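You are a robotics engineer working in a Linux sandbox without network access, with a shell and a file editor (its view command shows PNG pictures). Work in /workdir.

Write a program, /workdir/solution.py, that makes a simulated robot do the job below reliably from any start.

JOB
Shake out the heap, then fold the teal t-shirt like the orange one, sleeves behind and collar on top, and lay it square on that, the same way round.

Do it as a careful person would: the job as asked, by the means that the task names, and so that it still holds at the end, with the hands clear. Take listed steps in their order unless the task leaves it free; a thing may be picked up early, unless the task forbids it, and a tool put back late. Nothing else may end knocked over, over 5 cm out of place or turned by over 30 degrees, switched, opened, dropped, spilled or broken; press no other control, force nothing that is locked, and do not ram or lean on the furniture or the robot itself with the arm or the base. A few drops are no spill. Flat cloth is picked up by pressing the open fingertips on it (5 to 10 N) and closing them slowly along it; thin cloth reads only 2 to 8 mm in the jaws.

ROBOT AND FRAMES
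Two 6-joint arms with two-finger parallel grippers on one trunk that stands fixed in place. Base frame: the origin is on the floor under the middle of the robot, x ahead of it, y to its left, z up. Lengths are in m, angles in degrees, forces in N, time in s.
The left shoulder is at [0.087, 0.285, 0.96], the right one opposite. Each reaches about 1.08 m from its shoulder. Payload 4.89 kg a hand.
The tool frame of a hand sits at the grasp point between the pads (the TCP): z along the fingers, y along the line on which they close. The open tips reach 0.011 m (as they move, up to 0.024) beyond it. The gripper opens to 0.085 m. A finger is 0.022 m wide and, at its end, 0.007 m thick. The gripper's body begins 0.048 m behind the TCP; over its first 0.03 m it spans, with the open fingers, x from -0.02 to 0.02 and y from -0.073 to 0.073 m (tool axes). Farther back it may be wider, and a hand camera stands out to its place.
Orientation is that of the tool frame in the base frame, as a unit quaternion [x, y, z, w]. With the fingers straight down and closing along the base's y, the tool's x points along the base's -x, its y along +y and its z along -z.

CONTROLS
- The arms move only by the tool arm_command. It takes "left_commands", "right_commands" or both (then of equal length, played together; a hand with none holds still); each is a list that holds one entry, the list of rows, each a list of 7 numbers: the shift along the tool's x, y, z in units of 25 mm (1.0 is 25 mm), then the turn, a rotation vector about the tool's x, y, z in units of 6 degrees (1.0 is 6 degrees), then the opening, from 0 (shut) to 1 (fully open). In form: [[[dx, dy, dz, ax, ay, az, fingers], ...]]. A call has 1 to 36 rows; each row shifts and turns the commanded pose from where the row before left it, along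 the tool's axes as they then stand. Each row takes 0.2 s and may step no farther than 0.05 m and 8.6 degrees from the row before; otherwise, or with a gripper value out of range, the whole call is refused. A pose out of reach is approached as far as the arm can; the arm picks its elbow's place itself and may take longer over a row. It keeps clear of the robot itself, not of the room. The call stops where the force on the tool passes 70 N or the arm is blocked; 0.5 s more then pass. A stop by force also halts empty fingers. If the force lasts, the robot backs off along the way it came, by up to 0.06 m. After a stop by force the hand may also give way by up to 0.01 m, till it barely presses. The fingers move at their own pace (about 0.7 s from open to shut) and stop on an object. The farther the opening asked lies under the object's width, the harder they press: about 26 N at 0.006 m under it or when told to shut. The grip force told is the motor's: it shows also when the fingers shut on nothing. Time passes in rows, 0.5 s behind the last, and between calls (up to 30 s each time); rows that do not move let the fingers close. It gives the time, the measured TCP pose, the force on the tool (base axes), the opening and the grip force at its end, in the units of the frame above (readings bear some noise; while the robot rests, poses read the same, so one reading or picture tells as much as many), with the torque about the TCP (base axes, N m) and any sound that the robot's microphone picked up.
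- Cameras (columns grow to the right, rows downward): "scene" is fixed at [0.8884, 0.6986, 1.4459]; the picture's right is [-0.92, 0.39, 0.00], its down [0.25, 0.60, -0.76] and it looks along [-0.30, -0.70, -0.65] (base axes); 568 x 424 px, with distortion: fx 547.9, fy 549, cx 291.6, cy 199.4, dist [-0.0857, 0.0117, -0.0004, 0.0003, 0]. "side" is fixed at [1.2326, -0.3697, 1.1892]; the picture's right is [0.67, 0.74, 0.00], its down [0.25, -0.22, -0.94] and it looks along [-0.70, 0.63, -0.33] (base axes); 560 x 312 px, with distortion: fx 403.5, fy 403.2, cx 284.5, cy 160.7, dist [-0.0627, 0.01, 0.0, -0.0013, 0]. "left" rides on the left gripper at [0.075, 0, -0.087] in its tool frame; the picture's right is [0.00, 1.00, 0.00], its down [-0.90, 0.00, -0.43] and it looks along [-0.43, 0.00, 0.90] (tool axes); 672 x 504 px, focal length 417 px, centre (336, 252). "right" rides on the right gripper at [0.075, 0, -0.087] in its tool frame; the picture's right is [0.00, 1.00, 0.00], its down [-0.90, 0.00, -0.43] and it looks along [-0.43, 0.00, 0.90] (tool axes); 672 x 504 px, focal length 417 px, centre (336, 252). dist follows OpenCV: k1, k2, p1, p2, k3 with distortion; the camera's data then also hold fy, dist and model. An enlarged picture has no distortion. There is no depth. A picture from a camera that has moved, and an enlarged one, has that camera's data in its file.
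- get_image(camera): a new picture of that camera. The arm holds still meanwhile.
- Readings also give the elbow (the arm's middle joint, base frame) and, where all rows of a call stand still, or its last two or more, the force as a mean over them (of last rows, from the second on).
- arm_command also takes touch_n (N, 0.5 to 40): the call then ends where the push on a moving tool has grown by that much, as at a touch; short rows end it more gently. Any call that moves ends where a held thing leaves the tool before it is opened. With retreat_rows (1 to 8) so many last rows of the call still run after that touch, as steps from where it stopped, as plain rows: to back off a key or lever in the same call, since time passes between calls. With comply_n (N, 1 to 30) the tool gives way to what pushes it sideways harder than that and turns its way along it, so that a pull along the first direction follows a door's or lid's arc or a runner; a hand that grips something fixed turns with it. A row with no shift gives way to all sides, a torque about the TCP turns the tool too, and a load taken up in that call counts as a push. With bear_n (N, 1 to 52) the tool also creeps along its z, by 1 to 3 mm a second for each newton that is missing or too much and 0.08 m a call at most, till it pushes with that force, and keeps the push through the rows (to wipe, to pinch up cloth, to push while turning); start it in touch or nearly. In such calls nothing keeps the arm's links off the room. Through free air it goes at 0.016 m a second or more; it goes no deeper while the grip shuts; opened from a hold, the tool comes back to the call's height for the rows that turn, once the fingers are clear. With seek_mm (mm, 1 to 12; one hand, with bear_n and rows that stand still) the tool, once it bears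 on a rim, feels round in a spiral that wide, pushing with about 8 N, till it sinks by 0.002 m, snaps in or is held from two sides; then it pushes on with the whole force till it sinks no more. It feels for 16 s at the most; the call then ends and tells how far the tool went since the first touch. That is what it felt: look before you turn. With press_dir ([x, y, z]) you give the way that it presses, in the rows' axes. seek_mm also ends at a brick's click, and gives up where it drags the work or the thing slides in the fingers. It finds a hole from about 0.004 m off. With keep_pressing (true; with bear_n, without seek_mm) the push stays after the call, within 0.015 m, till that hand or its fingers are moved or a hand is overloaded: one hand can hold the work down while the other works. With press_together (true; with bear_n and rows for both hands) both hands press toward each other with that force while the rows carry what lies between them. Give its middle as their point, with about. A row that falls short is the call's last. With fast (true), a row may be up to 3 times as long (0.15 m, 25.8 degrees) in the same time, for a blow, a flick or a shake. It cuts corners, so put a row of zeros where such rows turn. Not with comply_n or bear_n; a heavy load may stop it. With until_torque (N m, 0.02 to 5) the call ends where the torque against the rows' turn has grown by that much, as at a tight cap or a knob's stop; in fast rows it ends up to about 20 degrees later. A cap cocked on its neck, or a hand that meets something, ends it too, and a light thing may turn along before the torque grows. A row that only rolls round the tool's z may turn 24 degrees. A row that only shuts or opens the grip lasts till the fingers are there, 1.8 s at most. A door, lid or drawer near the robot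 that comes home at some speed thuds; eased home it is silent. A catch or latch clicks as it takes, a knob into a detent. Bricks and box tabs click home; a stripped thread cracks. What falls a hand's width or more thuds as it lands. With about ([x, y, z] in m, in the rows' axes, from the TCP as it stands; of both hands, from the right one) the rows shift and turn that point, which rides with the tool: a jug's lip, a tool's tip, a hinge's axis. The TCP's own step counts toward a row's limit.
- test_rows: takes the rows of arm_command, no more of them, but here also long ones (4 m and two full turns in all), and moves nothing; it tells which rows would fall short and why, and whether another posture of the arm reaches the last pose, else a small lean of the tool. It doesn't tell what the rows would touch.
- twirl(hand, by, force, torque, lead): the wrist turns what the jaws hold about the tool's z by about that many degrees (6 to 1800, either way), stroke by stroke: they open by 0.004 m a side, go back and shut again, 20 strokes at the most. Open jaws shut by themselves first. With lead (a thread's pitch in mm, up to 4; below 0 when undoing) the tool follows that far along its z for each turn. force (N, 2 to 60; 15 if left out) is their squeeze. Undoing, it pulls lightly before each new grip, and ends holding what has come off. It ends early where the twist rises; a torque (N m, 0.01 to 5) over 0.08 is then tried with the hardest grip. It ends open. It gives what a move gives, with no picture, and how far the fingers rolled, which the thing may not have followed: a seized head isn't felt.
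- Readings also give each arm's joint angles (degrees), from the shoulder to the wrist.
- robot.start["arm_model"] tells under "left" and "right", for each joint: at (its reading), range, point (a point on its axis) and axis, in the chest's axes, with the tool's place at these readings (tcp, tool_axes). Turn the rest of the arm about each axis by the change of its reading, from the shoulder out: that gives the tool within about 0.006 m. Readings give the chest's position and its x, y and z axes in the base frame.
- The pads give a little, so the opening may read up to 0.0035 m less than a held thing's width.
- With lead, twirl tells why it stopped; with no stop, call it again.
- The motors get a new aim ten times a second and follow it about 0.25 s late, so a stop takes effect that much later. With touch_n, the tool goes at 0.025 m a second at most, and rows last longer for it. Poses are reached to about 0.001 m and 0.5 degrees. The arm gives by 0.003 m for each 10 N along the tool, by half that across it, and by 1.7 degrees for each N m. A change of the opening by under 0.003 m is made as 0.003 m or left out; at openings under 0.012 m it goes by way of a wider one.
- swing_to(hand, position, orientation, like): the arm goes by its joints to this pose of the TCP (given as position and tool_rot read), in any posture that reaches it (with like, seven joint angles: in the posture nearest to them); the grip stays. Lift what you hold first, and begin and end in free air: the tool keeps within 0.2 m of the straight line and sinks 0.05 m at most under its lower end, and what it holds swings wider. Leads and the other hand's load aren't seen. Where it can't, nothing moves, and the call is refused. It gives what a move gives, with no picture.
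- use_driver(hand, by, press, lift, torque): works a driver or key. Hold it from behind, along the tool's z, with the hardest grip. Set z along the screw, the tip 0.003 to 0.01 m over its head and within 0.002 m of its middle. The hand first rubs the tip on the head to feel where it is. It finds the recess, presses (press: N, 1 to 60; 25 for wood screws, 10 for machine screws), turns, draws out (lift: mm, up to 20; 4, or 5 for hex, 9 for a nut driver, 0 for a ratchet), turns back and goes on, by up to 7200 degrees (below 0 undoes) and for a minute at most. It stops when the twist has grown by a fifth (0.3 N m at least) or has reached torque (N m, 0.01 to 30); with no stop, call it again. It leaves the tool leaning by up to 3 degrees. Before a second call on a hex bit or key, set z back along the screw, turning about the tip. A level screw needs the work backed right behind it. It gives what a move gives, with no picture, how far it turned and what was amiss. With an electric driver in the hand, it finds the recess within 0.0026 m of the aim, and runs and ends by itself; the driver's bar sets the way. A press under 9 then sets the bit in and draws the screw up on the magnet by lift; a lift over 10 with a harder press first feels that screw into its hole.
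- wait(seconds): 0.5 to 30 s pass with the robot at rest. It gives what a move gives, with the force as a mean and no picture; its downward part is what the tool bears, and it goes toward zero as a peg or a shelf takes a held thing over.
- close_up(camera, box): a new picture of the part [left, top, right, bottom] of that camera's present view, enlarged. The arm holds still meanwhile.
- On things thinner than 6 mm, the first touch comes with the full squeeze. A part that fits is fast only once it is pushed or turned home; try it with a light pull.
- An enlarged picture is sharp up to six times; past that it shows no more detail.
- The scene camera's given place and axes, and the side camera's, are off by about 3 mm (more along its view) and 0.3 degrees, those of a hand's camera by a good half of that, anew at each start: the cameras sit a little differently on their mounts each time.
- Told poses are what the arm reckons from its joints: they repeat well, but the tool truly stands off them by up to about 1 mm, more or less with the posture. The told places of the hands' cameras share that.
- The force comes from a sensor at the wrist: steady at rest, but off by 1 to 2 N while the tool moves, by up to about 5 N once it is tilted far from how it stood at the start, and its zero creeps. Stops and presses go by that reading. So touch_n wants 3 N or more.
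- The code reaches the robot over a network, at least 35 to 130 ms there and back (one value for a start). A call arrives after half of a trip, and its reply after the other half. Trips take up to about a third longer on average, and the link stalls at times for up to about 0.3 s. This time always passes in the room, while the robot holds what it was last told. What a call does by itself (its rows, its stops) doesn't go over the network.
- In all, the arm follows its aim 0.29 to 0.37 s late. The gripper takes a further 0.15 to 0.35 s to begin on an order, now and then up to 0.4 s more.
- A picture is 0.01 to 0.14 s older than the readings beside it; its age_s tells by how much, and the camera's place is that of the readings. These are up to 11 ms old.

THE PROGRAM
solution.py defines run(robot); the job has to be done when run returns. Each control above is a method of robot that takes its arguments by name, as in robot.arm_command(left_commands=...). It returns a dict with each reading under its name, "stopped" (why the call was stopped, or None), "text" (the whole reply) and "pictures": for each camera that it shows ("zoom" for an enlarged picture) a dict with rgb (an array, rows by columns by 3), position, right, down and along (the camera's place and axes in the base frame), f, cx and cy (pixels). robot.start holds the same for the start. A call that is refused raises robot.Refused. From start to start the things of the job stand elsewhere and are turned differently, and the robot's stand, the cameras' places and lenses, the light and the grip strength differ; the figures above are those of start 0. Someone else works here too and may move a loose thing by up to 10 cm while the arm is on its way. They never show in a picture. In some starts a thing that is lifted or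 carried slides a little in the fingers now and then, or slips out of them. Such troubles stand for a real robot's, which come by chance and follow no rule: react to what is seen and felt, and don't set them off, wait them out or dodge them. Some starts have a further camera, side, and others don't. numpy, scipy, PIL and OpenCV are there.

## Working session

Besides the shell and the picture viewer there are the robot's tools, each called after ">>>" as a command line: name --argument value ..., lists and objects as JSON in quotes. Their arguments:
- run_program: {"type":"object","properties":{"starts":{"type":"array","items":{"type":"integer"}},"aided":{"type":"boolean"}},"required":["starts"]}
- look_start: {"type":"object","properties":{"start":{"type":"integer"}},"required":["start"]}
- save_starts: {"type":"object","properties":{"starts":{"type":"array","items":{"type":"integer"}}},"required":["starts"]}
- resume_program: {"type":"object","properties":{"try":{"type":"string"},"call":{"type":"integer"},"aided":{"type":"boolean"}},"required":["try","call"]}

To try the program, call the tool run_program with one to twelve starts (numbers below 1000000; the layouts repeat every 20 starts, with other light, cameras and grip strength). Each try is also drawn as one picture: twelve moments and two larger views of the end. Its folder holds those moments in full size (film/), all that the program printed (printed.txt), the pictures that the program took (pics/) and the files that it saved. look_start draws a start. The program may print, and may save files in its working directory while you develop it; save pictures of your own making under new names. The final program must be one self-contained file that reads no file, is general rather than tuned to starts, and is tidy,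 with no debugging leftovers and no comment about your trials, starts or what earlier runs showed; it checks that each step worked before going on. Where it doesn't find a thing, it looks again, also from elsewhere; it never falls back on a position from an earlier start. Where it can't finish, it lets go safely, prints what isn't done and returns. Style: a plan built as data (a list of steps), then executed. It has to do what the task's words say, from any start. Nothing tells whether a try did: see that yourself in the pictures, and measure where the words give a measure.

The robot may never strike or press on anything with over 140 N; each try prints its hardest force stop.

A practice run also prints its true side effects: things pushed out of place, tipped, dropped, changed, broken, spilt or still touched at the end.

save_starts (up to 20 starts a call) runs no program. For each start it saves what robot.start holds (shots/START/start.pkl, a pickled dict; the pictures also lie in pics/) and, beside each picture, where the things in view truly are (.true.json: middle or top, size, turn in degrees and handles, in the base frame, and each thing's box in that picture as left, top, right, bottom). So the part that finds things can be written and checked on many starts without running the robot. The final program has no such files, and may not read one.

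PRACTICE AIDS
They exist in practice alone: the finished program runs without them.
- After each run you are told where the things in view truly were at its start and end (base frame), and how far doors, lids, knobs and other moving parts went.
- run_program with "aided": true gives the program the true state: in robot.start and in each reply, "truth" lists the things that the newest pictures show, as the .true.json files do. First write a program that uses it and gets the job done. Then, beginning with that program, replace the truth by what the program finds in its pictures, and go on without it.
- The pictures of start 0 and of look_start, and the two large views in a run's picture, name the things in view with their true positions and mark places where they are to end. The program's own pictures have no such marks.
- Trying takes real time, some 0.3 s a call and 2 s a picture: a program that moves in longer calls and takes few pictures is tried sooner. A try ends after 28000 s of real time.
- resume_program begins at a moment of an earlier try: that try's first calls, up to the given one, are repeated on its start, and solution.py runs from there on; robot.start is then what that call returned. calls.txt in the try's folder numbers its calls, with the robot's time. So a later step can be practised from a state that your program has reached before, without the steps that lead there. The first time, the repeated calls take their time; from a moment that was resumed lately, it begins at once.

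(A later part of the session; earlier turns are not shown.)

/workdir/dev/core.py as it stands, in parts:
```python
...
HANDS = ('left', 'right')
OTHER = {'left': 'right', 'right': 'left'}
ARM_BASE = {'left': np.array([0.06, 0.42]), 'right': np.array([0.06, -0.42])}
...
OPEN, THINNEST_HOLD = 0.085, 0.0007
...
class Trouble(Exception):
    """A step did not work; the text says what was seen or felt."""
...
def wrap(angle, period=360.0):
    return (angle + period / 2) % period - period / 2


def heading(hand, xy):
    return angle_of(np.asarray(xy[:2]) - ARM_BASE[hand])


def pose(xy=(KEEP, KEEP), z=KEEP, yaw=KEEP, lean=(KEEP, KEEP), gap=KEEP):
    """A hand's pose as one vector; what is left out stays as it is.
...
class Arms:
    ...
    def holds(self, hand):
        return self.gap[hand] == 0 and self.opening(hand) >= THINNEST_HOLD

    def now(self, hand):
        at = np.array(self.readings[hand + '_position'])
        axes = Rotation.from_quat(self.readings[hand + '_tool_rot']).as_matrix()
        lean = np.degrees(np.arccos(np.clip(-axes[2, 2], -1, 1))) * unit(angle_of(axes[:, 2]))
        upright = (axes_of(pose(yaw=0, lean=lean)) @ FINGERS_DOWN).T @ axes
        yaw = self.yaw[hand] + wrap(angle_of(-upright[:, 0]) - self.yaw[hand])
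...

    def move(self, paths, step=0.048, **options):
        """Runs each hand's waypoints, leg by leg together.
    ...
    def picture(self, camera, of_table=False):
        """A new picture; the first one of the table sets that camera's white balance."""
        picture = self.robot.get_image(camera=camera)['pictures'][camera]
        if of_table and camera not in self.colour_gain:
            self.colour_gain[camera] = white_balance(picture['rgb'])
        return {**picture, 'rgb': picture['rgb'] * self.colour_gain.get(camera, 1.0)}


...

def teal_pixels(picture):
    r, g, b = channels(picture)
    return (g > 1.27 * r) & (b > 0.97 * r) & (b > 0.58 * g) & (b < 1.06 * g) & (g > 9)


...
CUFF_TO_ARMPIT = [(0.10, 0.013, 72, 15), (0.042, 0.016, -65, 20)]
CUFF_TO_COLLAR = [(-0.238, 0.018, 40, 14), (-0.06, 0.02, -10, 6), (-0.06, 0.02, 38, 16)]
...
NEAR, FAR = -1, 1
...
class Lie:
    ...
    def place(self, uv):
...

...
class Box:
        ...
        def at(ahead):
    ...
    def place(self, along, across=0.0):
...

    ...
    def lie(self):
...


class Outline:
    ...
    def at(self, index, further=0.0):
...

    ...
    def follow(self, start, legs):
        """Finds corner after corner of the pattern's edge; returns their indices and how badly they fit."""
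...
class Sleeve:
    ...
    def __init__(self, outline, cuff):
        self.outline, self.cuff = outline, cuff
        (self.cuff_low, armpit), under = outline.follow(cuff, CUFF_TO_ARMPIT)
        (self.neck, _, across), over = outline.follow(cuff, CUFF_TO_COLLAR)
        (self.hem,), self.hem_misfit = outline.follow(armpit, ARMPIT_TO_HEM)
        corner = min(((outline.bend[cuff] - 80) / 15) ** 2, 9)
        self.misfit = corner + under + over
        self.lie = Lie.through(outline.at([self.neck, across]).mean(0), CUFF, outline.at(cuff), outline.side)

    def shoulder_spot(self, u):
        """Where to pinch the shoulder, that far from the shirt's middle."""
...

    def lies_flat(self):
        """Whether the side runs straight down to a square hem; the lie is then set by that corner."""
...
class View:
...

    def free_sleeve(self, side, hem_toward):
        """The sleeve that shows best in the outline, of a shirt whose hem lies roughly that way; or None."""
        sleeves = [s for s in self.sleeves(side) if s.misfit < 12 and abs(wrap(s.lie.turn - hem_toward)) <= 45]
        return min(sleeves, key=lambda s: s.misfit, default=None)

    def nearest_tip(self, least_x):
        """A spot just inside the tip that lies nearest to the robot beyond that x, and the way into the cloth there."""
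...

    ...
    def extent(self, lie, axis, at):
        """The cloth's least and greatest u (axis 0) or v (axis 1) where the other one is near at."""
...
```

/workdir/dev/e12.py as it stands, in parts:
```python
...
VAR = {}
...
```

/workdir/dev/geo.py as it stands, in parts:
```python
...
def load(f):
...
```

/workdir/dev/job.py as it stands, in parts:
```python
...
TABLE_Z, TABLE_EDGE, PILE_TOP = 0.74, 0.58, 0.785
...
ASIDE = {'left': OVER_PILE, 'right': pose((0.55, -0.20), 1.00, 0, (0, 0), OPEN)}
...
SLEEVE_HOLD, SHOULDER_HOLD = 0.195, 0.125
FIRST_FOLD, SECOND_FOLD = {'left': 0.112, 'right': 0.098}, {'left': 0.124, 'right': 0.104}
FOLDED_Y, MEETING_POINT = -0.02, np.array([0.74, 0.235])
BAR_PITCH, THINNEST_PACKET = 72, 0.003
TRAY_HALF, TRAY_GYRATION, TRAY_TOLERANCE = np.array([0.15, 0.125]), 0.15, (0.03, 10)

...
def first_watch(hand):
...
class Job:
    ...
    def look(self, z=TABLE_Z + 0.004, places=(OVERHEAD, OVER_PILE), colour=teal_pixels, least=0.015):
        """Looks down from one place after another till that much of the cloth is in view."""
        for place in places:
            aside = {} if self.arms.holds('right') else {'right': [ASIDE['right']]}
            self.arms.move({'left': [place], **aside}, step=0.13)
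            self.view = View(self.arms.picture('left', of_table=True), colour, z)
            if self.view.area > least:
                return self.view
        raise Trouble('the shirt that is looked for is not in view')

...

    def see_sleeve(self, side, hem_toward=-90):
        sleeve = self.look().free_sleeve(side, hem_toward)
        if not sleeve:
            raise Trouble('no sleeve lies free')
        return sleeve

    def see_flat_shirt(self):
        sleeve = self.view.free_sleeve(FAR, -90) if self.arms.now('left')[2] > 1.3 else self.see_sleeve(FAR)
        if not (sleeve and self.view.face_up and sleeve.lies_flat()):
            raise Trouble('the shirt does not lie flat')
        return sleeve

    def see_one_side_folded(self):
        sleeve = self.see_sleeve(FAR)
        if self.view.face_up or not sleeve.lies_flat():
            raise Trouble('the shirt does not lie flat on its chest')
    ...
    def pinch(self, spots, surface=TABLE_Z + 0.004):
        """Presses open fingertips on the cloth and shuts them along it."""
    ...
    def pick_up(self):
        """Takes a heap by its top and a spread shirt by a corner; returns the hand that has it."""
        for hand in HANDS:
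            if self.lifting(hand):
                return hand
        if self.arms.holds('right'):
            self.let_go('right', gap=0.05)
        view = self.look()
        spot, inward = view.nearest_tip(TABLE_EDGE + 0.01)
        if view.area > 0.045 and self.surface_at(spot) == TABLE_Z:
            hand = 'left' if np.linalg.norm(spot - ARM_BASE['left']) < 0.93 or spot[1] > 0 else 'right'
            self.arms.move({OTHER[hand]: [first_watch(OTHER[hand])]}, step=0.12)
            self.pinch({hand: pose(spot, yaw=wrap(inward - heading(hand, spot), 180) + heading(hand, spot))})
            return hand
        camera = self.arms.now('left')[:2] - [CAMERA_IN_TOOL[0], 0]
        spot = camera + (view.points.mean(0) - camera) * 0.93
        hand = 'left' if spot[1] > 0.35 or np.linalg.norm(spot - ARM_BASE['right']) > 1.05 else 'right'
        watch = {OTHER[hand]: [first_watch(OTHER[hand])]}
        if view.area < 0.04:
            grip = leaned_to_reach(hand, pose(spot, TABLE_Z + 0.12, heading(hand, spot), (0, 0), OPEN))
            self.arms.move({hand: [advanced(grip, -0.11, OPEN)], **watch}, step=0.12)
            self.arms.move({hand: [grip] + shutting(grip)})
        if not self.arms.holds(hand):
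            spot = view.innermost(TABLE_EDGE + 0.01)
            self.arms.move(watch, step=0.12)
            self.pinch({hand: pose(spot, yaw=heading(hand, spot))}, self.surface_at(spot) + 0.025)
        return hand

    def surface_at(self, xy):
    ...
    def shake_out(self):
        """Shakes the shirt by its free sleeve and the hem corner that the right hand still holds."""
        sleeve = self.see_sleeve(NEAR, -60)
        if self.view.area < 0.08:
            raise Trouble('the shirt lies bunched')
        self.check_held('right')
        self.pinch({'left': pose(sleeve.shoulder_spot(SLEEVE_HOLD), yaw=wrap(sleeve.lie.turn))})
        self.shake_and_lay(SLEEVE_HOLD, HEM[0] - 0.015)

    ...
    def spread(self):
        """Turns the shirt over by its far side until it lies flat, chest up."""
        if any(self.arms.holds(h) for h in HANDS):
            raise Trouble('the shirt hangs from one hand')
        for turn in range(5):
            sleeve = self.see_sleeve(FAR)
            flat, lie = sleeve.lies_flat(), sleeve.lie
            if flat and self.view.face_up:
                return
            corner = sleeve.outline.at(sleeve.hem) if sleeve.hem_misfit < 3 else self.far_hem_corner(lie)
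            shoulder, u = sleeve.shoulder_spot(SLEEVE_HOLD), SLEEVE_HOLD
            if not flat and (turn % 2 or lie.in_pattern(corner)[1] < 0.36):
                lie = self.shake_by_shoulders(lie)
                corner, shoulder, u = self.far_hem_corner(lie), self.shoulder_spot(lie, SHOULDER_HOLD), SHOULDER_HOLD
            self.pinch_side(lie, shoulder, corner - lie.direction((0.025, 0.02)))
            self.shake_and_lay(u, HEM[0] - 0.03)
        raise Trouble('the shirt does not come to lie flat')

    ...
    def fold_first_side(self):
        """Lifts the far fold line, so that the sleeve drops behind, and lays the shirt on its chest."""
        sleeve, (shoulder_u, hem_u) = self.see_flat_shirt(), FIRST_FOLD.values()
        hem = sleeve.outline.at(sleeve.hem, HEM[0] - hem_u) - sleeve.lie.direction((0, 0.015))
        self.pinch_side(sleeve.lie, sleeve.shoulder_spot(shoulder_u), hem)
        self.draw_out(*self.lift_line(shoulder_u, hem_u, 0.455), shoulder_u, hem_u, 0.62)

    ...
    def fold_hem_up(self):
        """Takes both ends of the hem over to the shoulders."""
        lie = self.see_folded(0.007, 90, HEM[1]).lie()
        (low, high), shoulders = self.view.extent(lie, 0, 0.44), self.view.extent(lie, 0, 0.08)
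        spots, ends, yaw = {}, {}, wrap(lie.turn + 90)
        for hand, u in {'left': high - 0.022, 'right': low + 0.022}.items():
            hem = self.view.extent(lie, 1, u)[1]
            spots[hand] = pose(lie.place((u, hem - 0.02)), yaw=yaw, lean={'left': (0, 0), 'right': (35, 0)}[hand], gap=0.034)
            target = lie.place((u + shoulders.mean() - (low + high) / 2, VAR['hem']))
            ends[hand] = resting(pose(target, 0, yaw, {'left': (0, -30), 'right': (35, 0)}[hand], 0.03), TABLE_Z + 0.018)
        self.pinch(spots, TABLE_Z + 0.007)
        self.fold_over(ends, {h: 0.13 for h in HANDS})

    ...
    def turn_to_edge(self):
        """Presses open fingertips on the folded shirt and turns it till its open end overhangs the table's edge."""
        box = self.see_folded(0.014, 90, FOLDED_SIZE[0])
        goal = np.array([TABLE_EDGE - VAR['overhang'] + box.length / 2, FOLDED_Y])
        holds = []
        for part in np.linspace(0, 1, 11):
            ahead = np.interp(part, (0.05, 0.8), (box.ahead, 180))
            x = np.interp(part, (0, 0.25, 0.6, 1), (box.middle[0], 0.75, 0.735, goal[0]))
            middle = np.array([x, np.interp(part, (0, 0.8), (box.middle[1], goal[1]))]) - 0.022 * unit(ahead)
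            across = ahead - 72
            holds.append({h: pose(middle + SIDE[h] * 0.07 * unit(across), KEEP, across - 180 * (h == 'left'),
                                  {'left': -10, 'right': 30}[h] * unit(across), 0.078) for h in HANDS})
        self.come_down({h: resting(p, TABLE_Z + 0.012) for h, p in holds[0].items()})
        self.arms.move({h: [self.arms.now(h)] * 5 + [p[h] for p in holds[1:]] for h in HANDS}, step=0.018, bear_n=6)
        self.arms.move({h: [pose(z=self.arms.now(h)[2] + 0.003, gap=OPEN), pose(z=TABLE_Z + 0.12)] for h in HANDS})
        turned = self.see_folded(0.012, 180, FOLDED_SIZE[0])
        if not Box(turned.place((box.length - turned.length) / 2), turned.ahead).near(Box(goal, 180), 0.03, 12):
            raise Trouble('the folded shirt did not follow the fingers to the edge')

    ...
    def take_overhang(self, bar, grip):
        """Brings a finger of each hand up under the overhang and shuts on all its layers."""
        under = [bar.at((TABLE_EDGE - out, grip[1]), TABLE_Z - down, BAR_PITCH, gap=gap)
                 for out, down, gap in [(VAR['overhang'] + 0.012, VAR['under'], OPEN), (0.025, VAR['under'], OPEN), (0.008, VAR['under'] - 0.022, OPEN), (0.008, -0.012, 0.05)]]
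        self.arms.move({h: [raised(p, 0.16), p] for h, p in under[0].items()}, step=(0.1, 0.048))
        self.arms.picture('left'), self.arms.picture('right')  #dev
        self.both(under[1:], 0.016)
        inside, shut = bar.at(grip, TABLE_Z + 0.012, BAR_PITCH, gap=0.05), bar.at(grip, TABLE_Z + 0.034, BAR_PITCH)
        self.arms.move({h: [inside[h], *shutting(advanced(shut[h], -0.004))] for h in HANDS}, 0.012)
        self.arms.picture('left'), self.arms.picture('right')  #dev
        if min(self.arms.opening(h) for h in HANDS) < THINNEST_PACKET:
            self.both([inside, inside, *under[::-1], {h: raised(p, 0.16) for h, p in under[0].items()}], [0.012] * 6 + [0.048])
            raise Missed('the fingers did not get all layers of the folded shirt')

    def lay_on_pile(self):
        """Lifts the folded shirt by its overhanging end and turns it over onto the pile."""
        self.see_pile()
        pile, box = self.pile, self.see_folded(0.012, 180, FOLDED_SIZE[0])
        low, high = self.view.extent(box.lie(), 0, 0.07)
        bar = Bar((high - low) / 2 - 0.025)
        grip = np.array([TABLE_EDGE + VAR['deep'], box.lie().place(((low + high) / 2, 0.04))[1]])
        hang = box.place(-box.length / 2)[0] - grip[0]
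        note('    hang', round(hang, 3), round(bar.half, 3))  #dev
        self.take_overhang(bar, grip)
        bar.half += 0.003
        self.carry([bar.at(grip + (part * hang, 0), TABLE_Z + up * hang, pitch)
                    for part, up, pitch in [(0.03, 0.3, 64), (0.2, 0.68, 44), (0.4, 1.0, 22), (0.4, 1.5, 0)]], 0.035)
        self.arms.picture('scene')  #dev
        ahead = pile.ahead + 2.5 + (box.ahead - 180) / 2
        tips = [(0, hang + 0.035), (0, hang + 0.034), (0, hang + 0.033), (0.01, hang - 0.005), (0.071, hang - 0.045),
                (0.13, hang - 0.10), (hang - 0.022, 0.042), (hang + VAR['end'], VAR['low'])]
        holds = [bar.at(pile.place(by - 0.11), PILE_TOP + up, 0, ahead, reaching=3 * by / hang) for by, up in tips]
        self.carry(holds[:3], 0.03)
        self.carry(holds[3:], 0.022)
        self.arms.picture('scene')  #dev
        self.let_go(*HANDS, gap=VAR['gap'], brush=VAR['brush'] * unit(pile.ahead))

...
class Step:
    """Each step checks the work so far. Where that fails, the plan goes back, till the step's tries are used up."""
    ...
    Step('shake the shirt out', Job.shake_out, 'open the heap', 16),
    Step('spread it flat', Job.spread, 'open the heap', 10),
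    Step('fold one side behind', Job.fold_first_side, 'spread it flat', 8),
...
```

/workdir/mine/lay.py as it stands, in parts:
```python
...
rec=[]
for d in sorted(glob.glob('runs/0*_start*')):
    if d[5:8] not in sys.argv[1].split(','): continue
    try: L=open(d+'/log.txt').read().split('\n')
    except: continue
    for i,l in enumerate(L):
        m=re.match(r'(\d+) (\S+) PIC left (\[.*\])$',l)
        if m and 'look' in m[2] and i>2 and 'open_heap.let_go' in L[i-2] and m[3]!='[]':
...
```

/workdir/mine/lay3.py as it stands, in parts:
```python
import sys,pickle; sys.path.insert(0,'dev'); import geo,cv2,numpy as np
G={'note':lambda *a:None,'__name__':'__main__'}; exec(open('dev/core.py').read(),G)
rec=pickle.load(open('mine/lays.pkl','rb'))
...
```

View /workdir/mine/m.png

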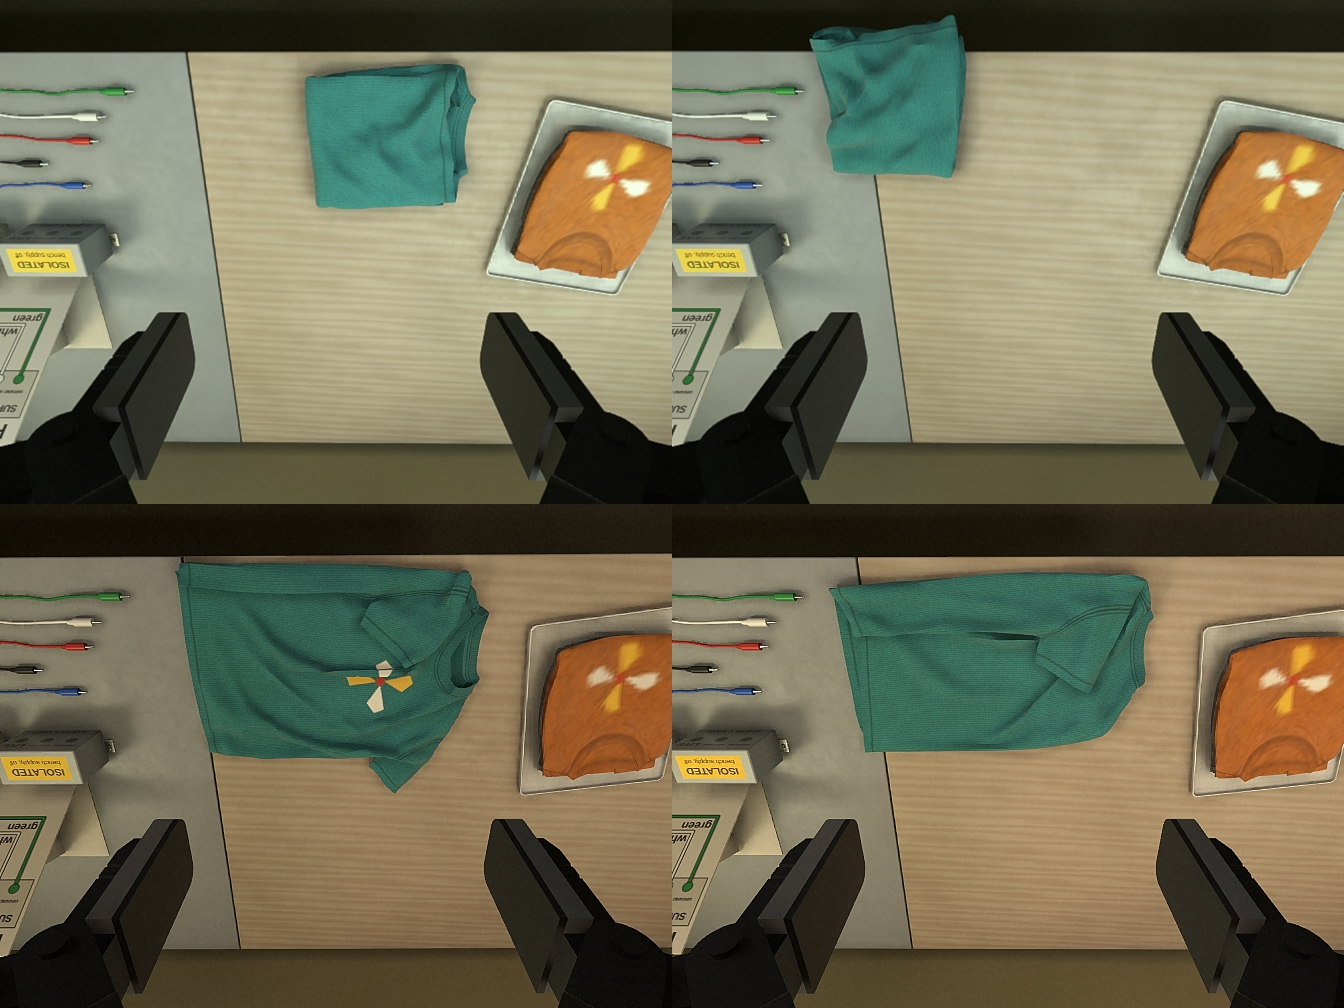

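```bash
cd /workdir && cat > mine/flat.py <<'E'
"""the look before each fold_first_side"""
import sys,glob,re,ast,pickle; sys.path.insert(0,'dev'); import geo,cv2,numpy as np
G={'note':lambda *a:None,'__name__':'__main__'}; exec(open('dev/core.py').read(),G)
for d in sorted(glob.glob('runs/0*_start*')):
    if d[5:8] not in sys.argv[1].split(','): continue
    try: L=open(d+'/log.txt').read().split('\n')
    except: continue
    last=None; shoulders=False
    for i,l in enumerate(L):
        m=re.match(r'(\d+) (\S+) PIC left (\[.*\])$',l)
        if m and 'look' in m[2]: prev=last; last=m
        if 'fold_first_side.lift_line' in l:
            t=ast.literal_eval(last[3]); f=glob.glob(f'{d}/c{int(last[1]):03d}_*left.png')[0]
            p=geo.load(f); p['rgb']=p['rgb']*G['white_balance'](p['rgb']); v=G['View'](p,G['teal_pixels'],.744)
            s=v.free_sleeve(1,-90)
            if not s: print(f,'none'); continue
            s.lies_flat(); lie=s.lie
            near=[lie.place((v.extent(lie,0,vv)[0],vv))[0] for vv in (.12,.16,.3,.42)]
            nxt=[x.strip()[:60] for x in L[i+1:i+12] if 'folds' in x or x.startswith('TROUBLE')]
            c=np.array(t[0]); 
            print(d[5:].replace('_start',' '),last[1],'m%.1f a%.3f ox%.3f t%d'%(s.misfit,v.area,lie.origin[0],lie.turn),np.round(near,3),'nearcuff',c[2:][c[2:,0].argmin()],'prev',prev[2][:12] if prev else '',nxt[:2])
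E
python3 mine/flat.py 012,013,014,018,023
```

```text
018 11 43 m2.6 a0.142 ox0.732 t-97 [0.565 0.567 0.567 0.553] nearcuff [0.565 0.232 0.618] prev see_sleeve.l ['folds [0.11  0.105 0.093] Lie(origin=array([0.7207809 , 0.36']
018 14 43 m3.6 a0.146 ox0.724 t-95 [0.558 0.561 0.563 0.577] nearcuff [0.557 0.233 0.62 ] prev see_sleeve.l ['folds [0.108 0.104 0.093] Lie(origin=array([0.71023718, 0.35']
018 15 96 m0.9 a0.159 ox0.755 t-98 [0.543 0.553 0.567 0.557] nearcuff [0.579 0.248 0.741] prev see_sleeve.l ['folds [0.107 0.102 0.1  ] Lie(origin=array([0.7099249 , 0.36']
018 17 34 m0.3 a0.155 ox0.747 t-94 [0.549 0.563 0.577 0.583] nearcuff [0.602 0.255 0.747] prev see_sleeve.l ['folds [0.108 0.107 0.105] Lie(origin=array([0.71967494, 0.36']
018 18 52 m2.7 a0.162 ox0.719 t-89 [0.556 0.564 0.566 0.558] nearcuff [0.561 0.229 0.635] prev see_sleeve.l ['folds [0.107 0.102 0.096] Lie(origin=array([0.71213667, 0.37']
018 19 51 m2.5 a0.148 ox0.727 t-89 [0.598 0.596 0.588 0.584] nearcuff [0.723 0.27  0.755] prev shake_by_sho ['folds [0.112 0.109 0.105] Lie(origin=array([0.7082231 , 0.35']
018 2 102 m3.5 a0.153 ox0.721 t-89 [0.556 0.56  0.568 0.558] nearcuff [0.559 0.243 0.63 ] prev see_sleeve.l ['folds [0.111 0.101 0.089] Lie(origin=array([0.71480172, 0.35']
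018 4 34 m-0.1 a0.160 ox0.734 t-92 [0.55  0.558 0.564 0.566] nearcuff [0.575 0.246 0.741] prev see_sleeve.l ['folds [0.106 0.098 0.1  ] Lie(origin=array([0.70867613, 0.36']
runs/018_start7/c069_see_sleeve.look_left.png none
018 8 102 m1.2 a0.158 ox0.718 t-88 [0.56  0.568 0.572 0.566] nearcuff [0.552 0.232 0.626] prev see_sleeve.l ['folds [0.112 0.105 0.102] Lie(origin=array([0.72073   , 0.36']
018 9 51 m1.6 a0.151 ox0.731 t-93 [0.57  0.564 0.566 0.56 ] nearcuff [0.564 0.252 0.623] prev see_sleeve.l ['folds [0.108 0.107 0.107] Lie(origin=array([0.70704858, 0.36']
023 20 34 m0.9 a0.161 ox0.743 t-93 [0.549 0.56  0.57  0.568] nearcuff [0.574 0.287 0.738] prev see_sleeve.l ['folds [0.105 0.1   0.099] Lie(origin=array([0.70209414, 0.37']
023 21 52 m3.9 a0.157 ox0.731 t-88 [0.562 0.568 0.568 0.564] nearcuff [0.564 0.243 0.642] prev see_sleeve.l ['folds [0.117 0.118 0.108] Lie(origin=array([0.73322454, 0.37']
023 23 34 m3.2 a0.159 ox0.752 t-95 [0.545 0.559 0.573 0.569] nearcuff [0.582 0.271 0.746] prev see_sleeve.l ['folds [0.107 0.101 0.103] Lie(origin=array([0.70811227, 0.38']
023 25 120 m0.6 a0.160 ox0.730 t-90 [0.548 0.564 0.564 0.556] nearcuff [0.54  0.269 0.647] prev see_sleeve.l ['folds [0.112 0.114 0.113] Lie(origin=array([0.71611888, 0.38']
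023 26 52 m5.5 a0.151 ox0.717 t-87 [0.574 0.57  0.57  0.568] nearcuff [0.557 0.248 0.633] prev see_sleeve.l ['folds [0.101 0.102 0.103] Lie(origin=array([0.70061011, 0.37']
023 28 60 m11.7 a0.136 ox0.709 t-87 [0.596 0.594 0.59  0.588] nearcuff [0.725 0.274 0.759] prev shake_by_sho ["TROUBLE Trouble('no sleeve lies free')"]
023 28 127 m3.9 a0.157 ox0.718 t-89 [0.564 0.566 0.566 0.554] nearcuff [0.57  0.257 0.63 ] prev see_sleeve.l ['folds [0.114 0.11  0.102] Lie(origin=array([0.7164275 , 0.37', 'TROUBLE TimeUp()']
023 30 34 m1.9 a0.157 ox0.734 t-89 [0.55  0.56  0.564 0.57 ] nearcuff [0.577 0.268 0.741] prev see_sleeve.l ['folds [0.104 0.104 0.105] Lie(origin=array([0.699319  , 0.37']
023 32 60 m4.2 a0.152 ox0.733 t-93 [0.548 0.563 0.566 0.558] nearcuff [0.55  0.277 0.641] prev see_sleeve.l ['folds [0.112 0.107 0.102] Lie(origin=array([0.71071456, 0.36']
023 34 43 m0.5 a0.149 ox0.730 t-97 [0.555 0.561 0.561 0.559] nearcuff [0.559 0.289 0.624] prev see_sleeve.l ['folds [0.103 0.095 0.091] Lie(origin=array([0.7044275 , 0.37']
023 36 34 m0.2 a0.159 ox0.758 t-97 [0.566 0.568 0.567 0.565] nearcuff [0.572 0.292 0.654] prev see_sleeve.l ['folds [0.109 0.103 0.099] Lie(origin=array([0.7194149 , 0.38']
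```

```bash
cd /workdir && for s in 20 21 23 26 32 34 36; do echo "== $s $(head -1 runs/023_start$s/log.txt | tr -d "':,{}")"; grep -E "^    (box|hang|result|pile)" runs/023_start$s/log.txt | tail -9 | cut -c1-150; grep "take_overhang |" runs/023_start$s/log.txt | tail -1 | cut -c1-120; done; python3 mine/r.py 023 see_folded:1,see_folded:-1,check_result:0 2 20 21 23 26 32 34 36
```

```text
== 20 7 hem 0.06 overhang 0.066 under 0.056 deep 0.01 end -0.008 low 0.022 gap 0.03 brush 0.065
    box [0.71, 0.237, 95.5, 0.246, 0.204, 0.948]
    box [0.65, -0.014, 178.5, 0.218, 0.211, 0.922]
    pile [0.78, 0.543, -11.129, 0.044] 658
    pile [0.74, 0.236, -5.887, 0.044] 626
    pile [0.742, 0.236, -5.484, 0.044] 640
    box [0.65, -0.015, 177.5, 0.22, 0.21, 0.921]
    hang 0.17 0.078
    result [-0.005, 0.001, 0.0, 0.226, 0.208, 0.955, 977.0, 0.113] [[0.117, 0.102], [0.107, 0.104]]
    pile [0.775, 0.536, -10.129, 0.04] 0
75 184.1/2161 lay_on_pile.take_overhang | L 568,73,781 o6.4 F-1,0,4 | R 569,-93,781 o6.4 F-3,6,-3 
== 21 8 hem 0.052 overhang 0.066 under 0.056 deep 0.004 end -0.002 low 0.022 gap 0.03 brush 0.06
    box [0.728, 0.242, 87.5, 0.236, 0.233, 0.926]
    box [0.649, -0.019, 180.0, 0.208, 0.232, 0.919]
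    pile [0.775, 0.539, -6.684, 0.044] 675
    pile [0.738, 0.234, -6.447, 0.044] 631
    pile [0.739, 0.235, -6.726, 0.044] 622
    box [0.649, -0.021, 178.5, 0.209, 0.232, 0.912]
    hang 0.169 0.088
    result [0.004, -0.001, -2.5, 0.22, 0.232, 0.933, 800.0, 0.116] [[0.102, 0.118], [0.116, 0.113]]
    pile [0.773, 0.533, -6.684, 0.042] 1
93 233.9/2498 lay_on_pile.take_overhang | L 562,75,781 o5.2 F0,-1,3 | R 563,-112,781 o4.8 F-1,-4,0 
== 23 6 hem 0.06 overhang 0.072 under 0.06 deep 0.004 end -0.002 low 0.022 gap 0.04 brush 0.065
    box [0.719, 0.24, 92.5, 0.247, 0.22, 0.936]
    box [0.649, -0.013, 180.0, 0.212, 0.22, 0.929]
    pile [0.778, 0.591, 4.217, 0.044] 576
    pile [0.741, 0.236, 0.107, 0.044] 465
    pile [0.742, 0.234, 1.853, 0.044] 443
    box [0.648, -0.013, 179.0, 0.213, 0.218, 0.928]
    hang 0.17 0.082
    result [0.01, -0.002, 1.5, 0.234, 0.219, 0.975, 1046.0, 0.114] [[0.107, 0.11], [0.128, 0.108]]
    pile [0.773, 0.585, 5.717, 0.049] 905
75 178.3/2008 lay_on_pile.take_overhang | L 562,74,780 o7.7 F-2,-1,-1 | R 562,-99,781 o6.7 F-2,-5,-1 
== 26 0 hem 0.056 overhang 0.06 under 0.052 deep 0.01 end -0.008 low 0.022 gap 0.03 brush 0.06
    box [0.705, 0.243, 91.5, 0.238, 0.205, 0.948]
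    box [0.65, -0.011, 176.0, 0.221, 0.203, 0.928]
    pile [0.786, 0.582, 16.314, 0.044] 917
    pile [0.744, 0.237, 1.378, 0.044] 754
    pile [0.743, 0.237, 0.272, 0.044] 738
    box [0.653, -0.013, 176.0, 0.222, 0.203, 0.926]
    hang 0.173 0.076
    result [0.004, 0.002, -0.5, 0.232, 0.208, 0.946, 953.0, 0.121] [[0.111, 0.101], [0.119, 0.105]]
    pile [0.782, 0.576, 16.314, 0.041] 1
93 231.8/2680 lay_on_pile.take_overhang | L 568,73,781 o6.4 F-3,1,1 | R 569,-88,782 o4.4 F0,1,0 
== 32 15 hem 0.06 overhang 0.066 under 0.056 deep 0.01 end -0.008 low 0.022 gap 0.03 brush 0.065
    box [0.716, 0.232, 93.5, 0.241, 0.218, 0.943]
    box [0.653, -0.014, 180.0, 0.221, 0.215, 0.917]
    pile [0.775, 0.593, -20.313, 0.044] 583
    pile [0.738, 0.239, -5.38, 0.044] 636
    pile [0.738, 0.239, -5.401, 0.044] 640
    box [0.653, -0.015, 180.0, 0.22, 0.216, 0.915]
    hang 0.173 0.081
    result [-0.002, 0.002, -4.0, 0.23, 0.219, 0.956, 1002.0, 0.109] [[0.114, 0.112], [0.115, 0.112]]
    pile [0.775, 0.591, -18.813, 0.046] 860
101 257.8/2868 lay_on_pile.take_overhang | L 569,71,781 o6.7 F0,1,2 | R 569,-100,781 o6.1 F3,4,1 
== 34 0 hem 0.056 overhang 0.06 under 0.052 deep 0.01 end -0.008 low 0.022 gap 0.03 brush 0.06
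    box [0.71, 0.132, 90.0, 0.474, 0.202, 0.946]
    box [0.707, 0.24, 92.0, 0.242, 0.206, 0.94]
    box [0.653, -0.012, 179.0, 0.218, 0.208, 0.914]
    pile [0.78, 0.608, 11.766, 0.044] 654
    pile [0.741, 0.238, 0.066, 0.044] 645
    pile [0.743, 0.238, -0.111, 0.044] 640
    box [0.652, -0.013, 178.0, 0.218, 0.209, 0.913]
    hang 0.171 0.077
    result [-0.011, 0.004, -5.5, 0.221, 0.208, 0.962, 949.0, 0.109] [[0.125, 0.104], [0.097, 0.11]]
84 206.0/2465 lay_on_pile.take_overhang | L 569,73,781 o5.2 F2,-1,1 | R 569,-91,781 o5.2 F8,4,-2 
== 36 10 hem 0.052 overhang 0.06 under 0.052 deep 0.01 end -0.008 low 0.022 gap 0.03 brush 0.06
    box [0.727, 0.248, 92.0, 0.244, 0.22, 0.941]
    box [0.656, -0.023, 180.0, 0.218, 0.22, 0.944]
    pile [0.789, 0.625, 19.528, 0.044] 627
    pile [0.747, 0.236, 0.096, 0.044] 598
    pile [0.747, 0.236, 0.353, 0.044] 588
    box [0.656, -0.023, 180.0, 0.218, 0.221, 0.941]
    hang 0.175 0.081
    result [-0.003, 0.004, -5.0, 0.232, 0.223, 0.978, 932.0, 0.115] [[0.119, 0.112], [0.116, 0.119]]
    pile [0.786, 0.617, 19.028, 0.05] 798
75 176.6/1929 lay_on_pile.take_overhang | L 569,67,780 o7.3 F2,-1,1 | R 568,-106,781 o5.9 F-5,2,0 
```

View /workdir/mine/m.png

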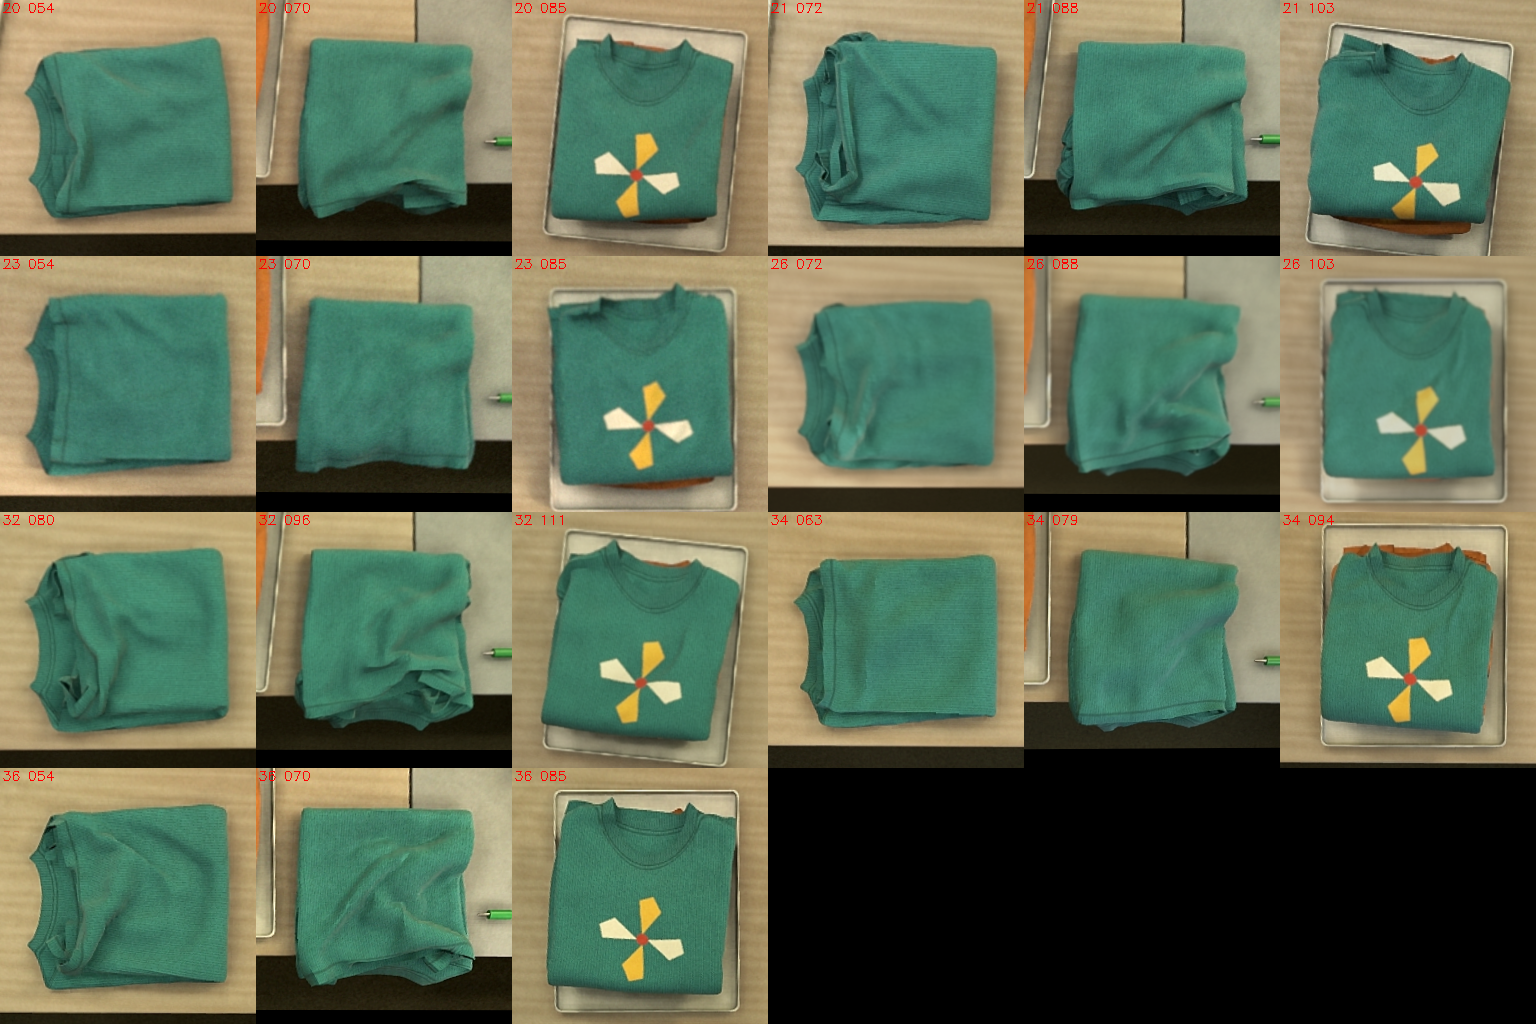

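```bash
cd /workdir && for d in runs/0{18,23}_start*; do echo -n "${d#runs/} "; grep -E "^    pile" $d/log.txt | head -2 | awk '{printf "%s %s %s | ", $2,$3,$4}'; grep -E "PIC left" $d/log.txt | head -2 | sed -E 's/.*\]\], (\[[^]]*\]).*/\1/' | tr '\n' ' '; grep -m1 "hang_from" $d/log.txt | cut -c1-14 | tr '\n' ' '; echo; done; ls runs/023_start20 | grep -v "^c[0-9]"
```

```text
018_start10 [0.69, 0.273, 0.741] [0.69, 0.273, 0.741] 7 12.2/151 ope 
018_start11 [0.89, 0.187, 0.741] [0.89, 0.187, 0.741] 7 14.4/195 ope 
018_start14 [0.89, 0.187, 0.741] [0.89, 0.187, 0.741] 7 14.9/181 ope 
018_start15 [0.89, 0.187, 0.741] [0.89, 0.187, 0.741] 7 14.6/202 ope 
018_start17 [0.69, 0.273, 0.741] [0.69, 0.273, 0.741] 7 12.1/146 ope 
018_start18 [0.69, 0.273, 0.741] [0.69, 0.273, 0.741] 7 14.4/178 ope 
018_start19 [0.89, 0.187, 0.741] [0.89, 0.187, 0.741] 7 11.8/154 ope 
018_start2 [0.89, 0.187, 0.741] [0.89, 0.187, 0.741] 7 12.6/190 ope 
018_start4 [0.69, 0.273, 0.741] [0.69, 0.273, 0.741] 7 14.3/153 ope 
018_start7 [0.89, 0.188, 0.741] [0.89, 0.188, 0.741] 7 12.5/145 ope 
018_start8 [0.69, 0.273, 0.741] [0.69, 0.273, 0.741] 7 11.6/112 ope 
018_start9 [0.89, 0.187, 0.741] [0.89, 0.187, 0.741] 7 12.1/175 ope 
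023_start20 [0.779, 0.543, -12.001, | [0.78, 0.543, -11.129, | [0.69, 0.273, 0.741] [0.69, 0.273, 0.741] 7 12.3/150 ope 
023_start21 [0.775, 0.539, -6.287, | [0.775, 0.539, -6.684, | [0.69, 0.273, 0.741] [0.69, 0.273, 0.741] 7 14.2/141 ope 
023_start23 [0.778, 0.59, 4.357, | [0.778, 0.591, 4.217, | [0.69, 0.273, 0.741] [0.69, 0.273, 0.741] 7 11.2/112 ope 
023_start25 [0.763, 0.624, 8.182, | [0.89, 0.187, 0.741] [0.89, 0.187, 0.741] 7 13.3/158 ope 
023_start26 [0.786, 0.581, 16.748, | [0.786, 0.582, 16.314, | [0.69, 0.273, 0.741] [0.69, 0.273, 0.741] 7 14.3/136 ope 
023_start28 [0.8, 0.593, 8.309, | [0.69, 0.273, 0.741] [0.69, 0.273, 0.741] 7 14.5/157 ope 
023_start29 [0.786, 0.661, -9.349, | [0.89, 0.187, 0.741] [0.89, 0.187, 0.741] 7 14.6/154 ope 
023_start30 [0.8, 0.57, -9.474, | [0.69, 0.273, 0.741] [0.69, 0.273, 0.741] 7 11.8/144 ope 
023_start32 [0.774, 0.593, -19.393, | [0.775, 0.593, -20.313, | [0.69, 0.273, 0.741] [0.69, 0.273, 0.741] 7 12.8/159 ope 
023_start33 [0.756, 0.589, 6.549, | [0.89, 0.187, 0.741] [0.89, 0.187, 0.741] 7 11.3/136 ope 
023_start34 [0.779, 0.608, 11.685, | [0.78, 0.608, 11.766, | [0.89, 0.187, 0.741] [0.89, 0.187, 0.741] 7 13.4/136 ope 
023_start36 [0.79, 0.625, 20.322, | [0.789, 0.625, 19.528, | [0.69, 0.273, 0.741] [0.69, 0.273, 0.741] 7 13.2/138 ope 
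calls.txt
film
film.png
log.txt
pics
printed.txt
solution.py
```

```bash
cd /workdir && cp dev/core.py dev/core_023.py && cp dev/job.py dev/job_023.py && python3 - <<'E'
def sub(f,pairs):
    s=open(f).read()
    for a,b in pairs:
        assert s.count(a)==1,(a,s.count(a)); s=s.replace(a,b)
    open(f,'w').write(s)
sub('dev/core.py',[
("""(self.cuff_low, armpit), under = outline.follow(cuff, CUFF_TO_ARMPIT)
        (self.neck, _, across), over = outline.follow(cuff, CUFF_TO_COLLAR)""",
"""(self.cuff_low, armpit), self.armpit_misfit = outline.follow(cuff, CUFF_TO_ARMPIT)
        (self.neck, _, across), collar_misfit = outline.follow(cuff, CUFF_TO_COLLAR)"""),
("""        corner = min(((outline.bend[cuff] - 80) / 15) ** 2, 9)
        self.misfit = corner + under + over
""","""        self.misfit = min(((outline.bend[cuff] - 80) / 15) ** 2, 9) + self.armpit_misfit + collar_misfit
"""),
('''    def free_sleeve(self, side, hem_toward):
        """The sleeve that shows best in the outline, of a shirt whose hem lies roughly that way; or None."""
        sleeves = [s for s in self.sleeves(side) if s.misfit < 12 and abs(wrap(s.lie.turn - hem_toward)) <= 45]
        return min(sleeves, key=lambda s: s.misfit, default=None)
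''','''    def far_sleeve(self):
        """The far sleeve of a shirt whose hem lies to the right; or None."""
        sleeves = [s for s in self.sleeves(FAR) if s.misfit < 12 and abs(wrap(s.lie.turn + 90)) <= 45]
        return min(sleeves, key=lambda s: s.misfit, default=None)

    def front_sleeve(self):
        """The sleeve that points at the robot once the shirt is laid down by opposite corners; or None.

        The free corner of the hem may cover its armpit, so that counts for less.
        """
        front = self.points[:, 0].min()
        sleeves = [s for s in self.sleeves(NEAR) + self.sleeves(FAR)
                   if s.outline.at(s.cuff)[0] < front + 0.02 and abs(wrap(s.lie.turn - 47 * s.lie.side)) <= 22
                   and s.misfit - 0.65 * s.armpit_misfit < 9 and self.area > 0.08]
        return min(sleeves, key=lambda s: s.misfit, default=None)
'''),
])
sub('dev/job.py',[
('''    def see_sleeve(self, side, hem_toward=-90):
        sleeve = self.look().free_sleeve(side, hem_toward)
        if not sleeve:
            raise Trouble('no sleeve lies free')
        return sleeve

    def see_flat_shirt(self):
        sleeve = self.view.free_sleeve(FAR, -90) if self.arms.now('left')[2] > 1.3 else self.see_sleeve(FAR)
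        if not (sleeve and self.view.face_up and sleeve.lies_flat()):
            raise Trouble('the shirt does not lie flat')
        return sleeve

    def see_one_side_folded(self):
        sleeve = self.see_sleeve(FAR)
''','''    def see_far_sleeve(self):
        sleeve = self.look().far_sleeve()
        if not sleeve:
            raise Trouble('the far sleeve does not lie free')
        return sleeve

    def ready_to_fold(self, sleeve):
        """Whether the shirt lies flat on its back, with its near sleeve stretched out or over the table's edge."""
        if not (self.view.face_up and sleeve.lies_flat()):
            return False
        near = self.view.extent(sleeve.lie, 0, 0.14)[0]
        return near < -0.2 or sleeve.lie.place((near, 0.14))[0] < TABLE_EDGE + 0.004

    def see_one_side_folded(self):
        sleeve = self.see_far_sleeve()
'''),
('''        """Takes a heap by its top and a spread shirt by a corner; returns the hand that has it."""
''','''        """Takes a heap by its top, else a sleeve with the left hand or a corner with the right; returns that hand."""
'''),
('''        spot, inward = view.nearest_tip(TABLE_EDGE + 0.01)
        if view.area > 0.045 and self.surface_at(spot) == TABLE_Z:
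            hand = 'left' if np.linalg.norm(spot - ARM_BASE['left']) < 0.93 or spot[1] > 0 else 'right'
            self.arms.move({OTHER[hand]: [first_watch(OTHER[hand])]}, step=0.12)
            self.pinch({hand: pose(spot, yaw=wrap(inward - heading(hand, spot), 180) + heading(hand, spot))})
            return hand
''','''        sleeve = view.front_sleeve() or view.far_sleeve()
        spot, inward = (sleeve.shoulder_spot(SLEEVE_HOLD + 0.01), sleeve.lie.turn) if sleeve else view.nearest_tip(TABLE_EDGE + 0.01)
        if view.area > 0.045 and self.surface_at(spot) == TABLE_Z:
            hand = 'left' if sleeve or np.linalg.norm(spot - ARM_BASE['right']) > 0.96 else 'right'
            self.arms.move({OTHER[hand]: [first_watch(OTHER[hand])]}, step=0.12)
            self.pinch({hand: pose(spot, yaw=wrap(inward - heading(hand, spot), 180) + heading(hand, spot))})
            return hand
'''),
('''        sleeve = self.see_sleeve(NEAR, -60)
        if self.view.area < 0.08:
            raise Trouble('the shirt lies bunched')
''','''        sleeve = self.look().front_sleeve()
        if not sleeve:
            raise Trouble('no sleeve lies free')
        if sleeve.lie.side != NEAR:
            raise Trouble('the right hand has a cuff instead of the hem')
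'''),
('''        for turn in range(5):
            sleeve = self.see_sleeve(FAR)
            flat, lie = sleeve.lies_flat(), sleeve.lie
            if flat and self.view.face_up:
                return
''','''        for turn in range(6):
            sleeve = self.see_far_sleeve()
            if self.ready_to_fold(sleeve):
                return
            flat, lie = sleeve.lies_flat(), sleeve.lie
'''),
('''        sleeve, (shoulder_u, hem_u) = self.see_flat_shirt(), FIRST_FOLD.values()
''','''        sleeve, (shoulder_u, hem_u) = self.see_far_sleeve(), FIRST_FOLD.values()
        if not self.ready_to_fold(sleeve):
            raise Trouble('the shirt does not lie flat')
'''),
("VAR['hem']","HEM_LANDS_AT"),
("TABLE_EDGE - VAR['overhang'] + box","TABLE_EDGE - OVERHANG + box"),
("""[(VAR['overhang'] + 0.012, VAR['under'], OPEN), (0.025, VAR['under'], OPEN), (0.008, VAR['under'] - 0.022, OPEN), (0.008, -0.012, 0.05)]]""",
 """[(OVERHANG + 0.012, 0.06, OPEN), (0.025, 0.06, OPEN), (0.008, 0.038, OPEN), (0.008, -0.012, 0.05)]]"""),
("VAR['deep']","0.007"),
("(hang + VAR['end'], VAR['low'])","(hang - 0.003, 0.022)"),
("gap=VAR['gap'], brush=VAR['brush'] *","gap=0.04, brush=0.065 *"),
("pile.ahead + 2.5 +","pile.ahead + 4 +"),
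("pile.place(by - 0.11)","pile.place(by - 0.114)"),
("BAR_PITCH, THINNEST_PACKET = 72, 0.003\n","HEM_LANDS_AT, OVERHANG = 0.068, 0.072\nBAR_PITCH, THINNEST_PACKET = 72, 0.003\n"),
("""        self.arms.move({h: [pose(z=self.arms.now(h)[2] + 0.003, gap=OPEN), pose(z=TABLE_Z + 0.12)] for h in HANDS})
""","""        with suppress(Trouble):     # splayed fingers that spring back read as a lost hold
            self.arms.move({h: [pose(z=self.arms.now(h)[2] + 0.003, gap=OPEN), pose(z=TABLE_Z + 0.12)] for h in HANDS})
        self.arms.move({h: [pose(z=TABLE_Z + 0.15, gap=OPEN)] for h in HANDS})
"""),
("""    Step('spread it flat',""","""    Step('see where the pile is now', Job.find_pile, 'open the heap', 3),
    Step('spread it flat',"""),
("""        for place in places:
            aside = {} if self.arms.holds('right') else {'right': [ASIDE['right']]}
            self.arms.move({'left': [place], **aside}, step=0.13)
""","""        for place in places:
            if np.linalg.norm(self.arms.now('left')[:3] - place[:3]) > 0.01:
                aside = {} if self.arms.holds('right') else {'right': [ASIDE['right']]}
                self.arms.move({'left': [place], **aside}, step=0.13)
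"""),
])
E
cat mine/t12.py | head -120
```

```text
import sys,os,glob; sys.path.insert(0,'/workdir/dev'); os.makedirs('/tmp/t',exist_ok=True); os.chdir('/tmp/t')
import stub,geo,numpy as np,cv2,traceback
G={}; exec(open('/workdir/solution.py').read(),G); G['_log']=sys.stdout
k=int(sys.argv[1])
L=lambda r,s,c: geo.load(glob.glob(f'/workdir/runs/{r}_start{s}/c{c:03d}*left.png')[0])
import itertools
tips=itertools.cycle([[.76,.05,1.2]]*2+[[.72,.18,1.0]]*2+[[.76,.05,.97]]*2)
G['lowest_tip']=lambda p,h: np.array(next(tips)) if h[1]<.1 and 0 else np.array([h[0],h[1],1.0 if h[1]>.1 else 1.2])
def synth(things,src):
    p=dict(src); im=np.zeros_like(p['rgb'])+np.array([171,150,114],'u1')
    for (x,y,a,l,w,z,col) in things:
        c,s=np.cos(np.radians(a)),np.sin(np.radians(a))
        def fill(P,col):
            P=np.array(P)@np.array([[c,s],[-s,c]])+[x,y]; cv2.fillPoly(im,[np.round(geo.project(p,np.c_[P,np.full(len(P),z)])[0]).astype(np.int32)],col)
        fill([[-l/2,-w/2],[l/2,-w/2],[l/2,w/2],[-l/2,w/2]],col); m=l/2-.15; fill([[m-.03,-.03],[m+.03,-.03],[m+.03,.03],[m-.03,.03]],(250,250,240))
    p['rgb']=im; return p
TEAL,OR=(40,120,105),(200,110,40)
pf=glob.glob(f'/workdir/runs/01[1-9]_start{k}/c002*look_left.png') or glob.glob(f'/workdir/runs/011_start2/c002*left.png')
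pile=geo.load(sorted(pf)[-1]); ov=L('010',14,67)
opening=[L('011',2,4),L('011',2,25),L('011',2,35),L('011',2,45)]
if '-h' in sys.argv: opening=[L('018',19,c) for c in (4,25,34,42,51)]
seq=itertools.cycle([*opening,L('011',9,53),L('011',9,60),L('011',9,66)])
state={'bad':int('-b' in sys.argv)+2*int('-B' in sys.argv)}
def pics(c,s):
    st=[f.name for f in traceback.extract_stack()]
    J=state['job']; src=ov if s.r['left_position'][1]<.3 else pile
    if 'look' not in st: return pile
    if 'see_pile' in st and not J.home: return pile
    if 'check_result' in st and state['bad']: state['bad']-=1; return synth([(*J.pile.middle,J.pile.ahead,.20,.22,.799,TEAL)],src)
    if 'check_result' in st or J.cover: return synth([(*J.pile.middle,J.pile.ahead,.238,.22,.799,TEAL)],src)
    if 'see_pile' in st: return synth([(*J.pile.middle,J.pile.ahead,.232,.205,.78,OR)],src)
    if 'lay_on_pile' in st or ('turn_to_edge' in st and state.get('t')): state['t']=0; return synth([(.642,-.02,180,.23,.21,.752,TEAL)],ov)
    if 'turn_to_edge' in st: state['t']=1
    return next(seq)
_i=G['Job'].__init__
def init(s,r): _i(s,r); state['job']=s
G['Job'].__init__=init
S=stub.Stub(pics,k); _a=S.arm_command
def a(**kw):
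    o=_a(**kw)
    if '-q' in sys.argv: print('     q',S.q['left'].round(),S.q['right'].round())
    return o
S.arm_command=a
if '-b' in sys.argv or '-B' in sys.argv:
    G['VAR'].update(zip(G['NAMES'],G['VARS'][5])); G['_run'](G['Spy'](S))
else: G['run'](S)
```

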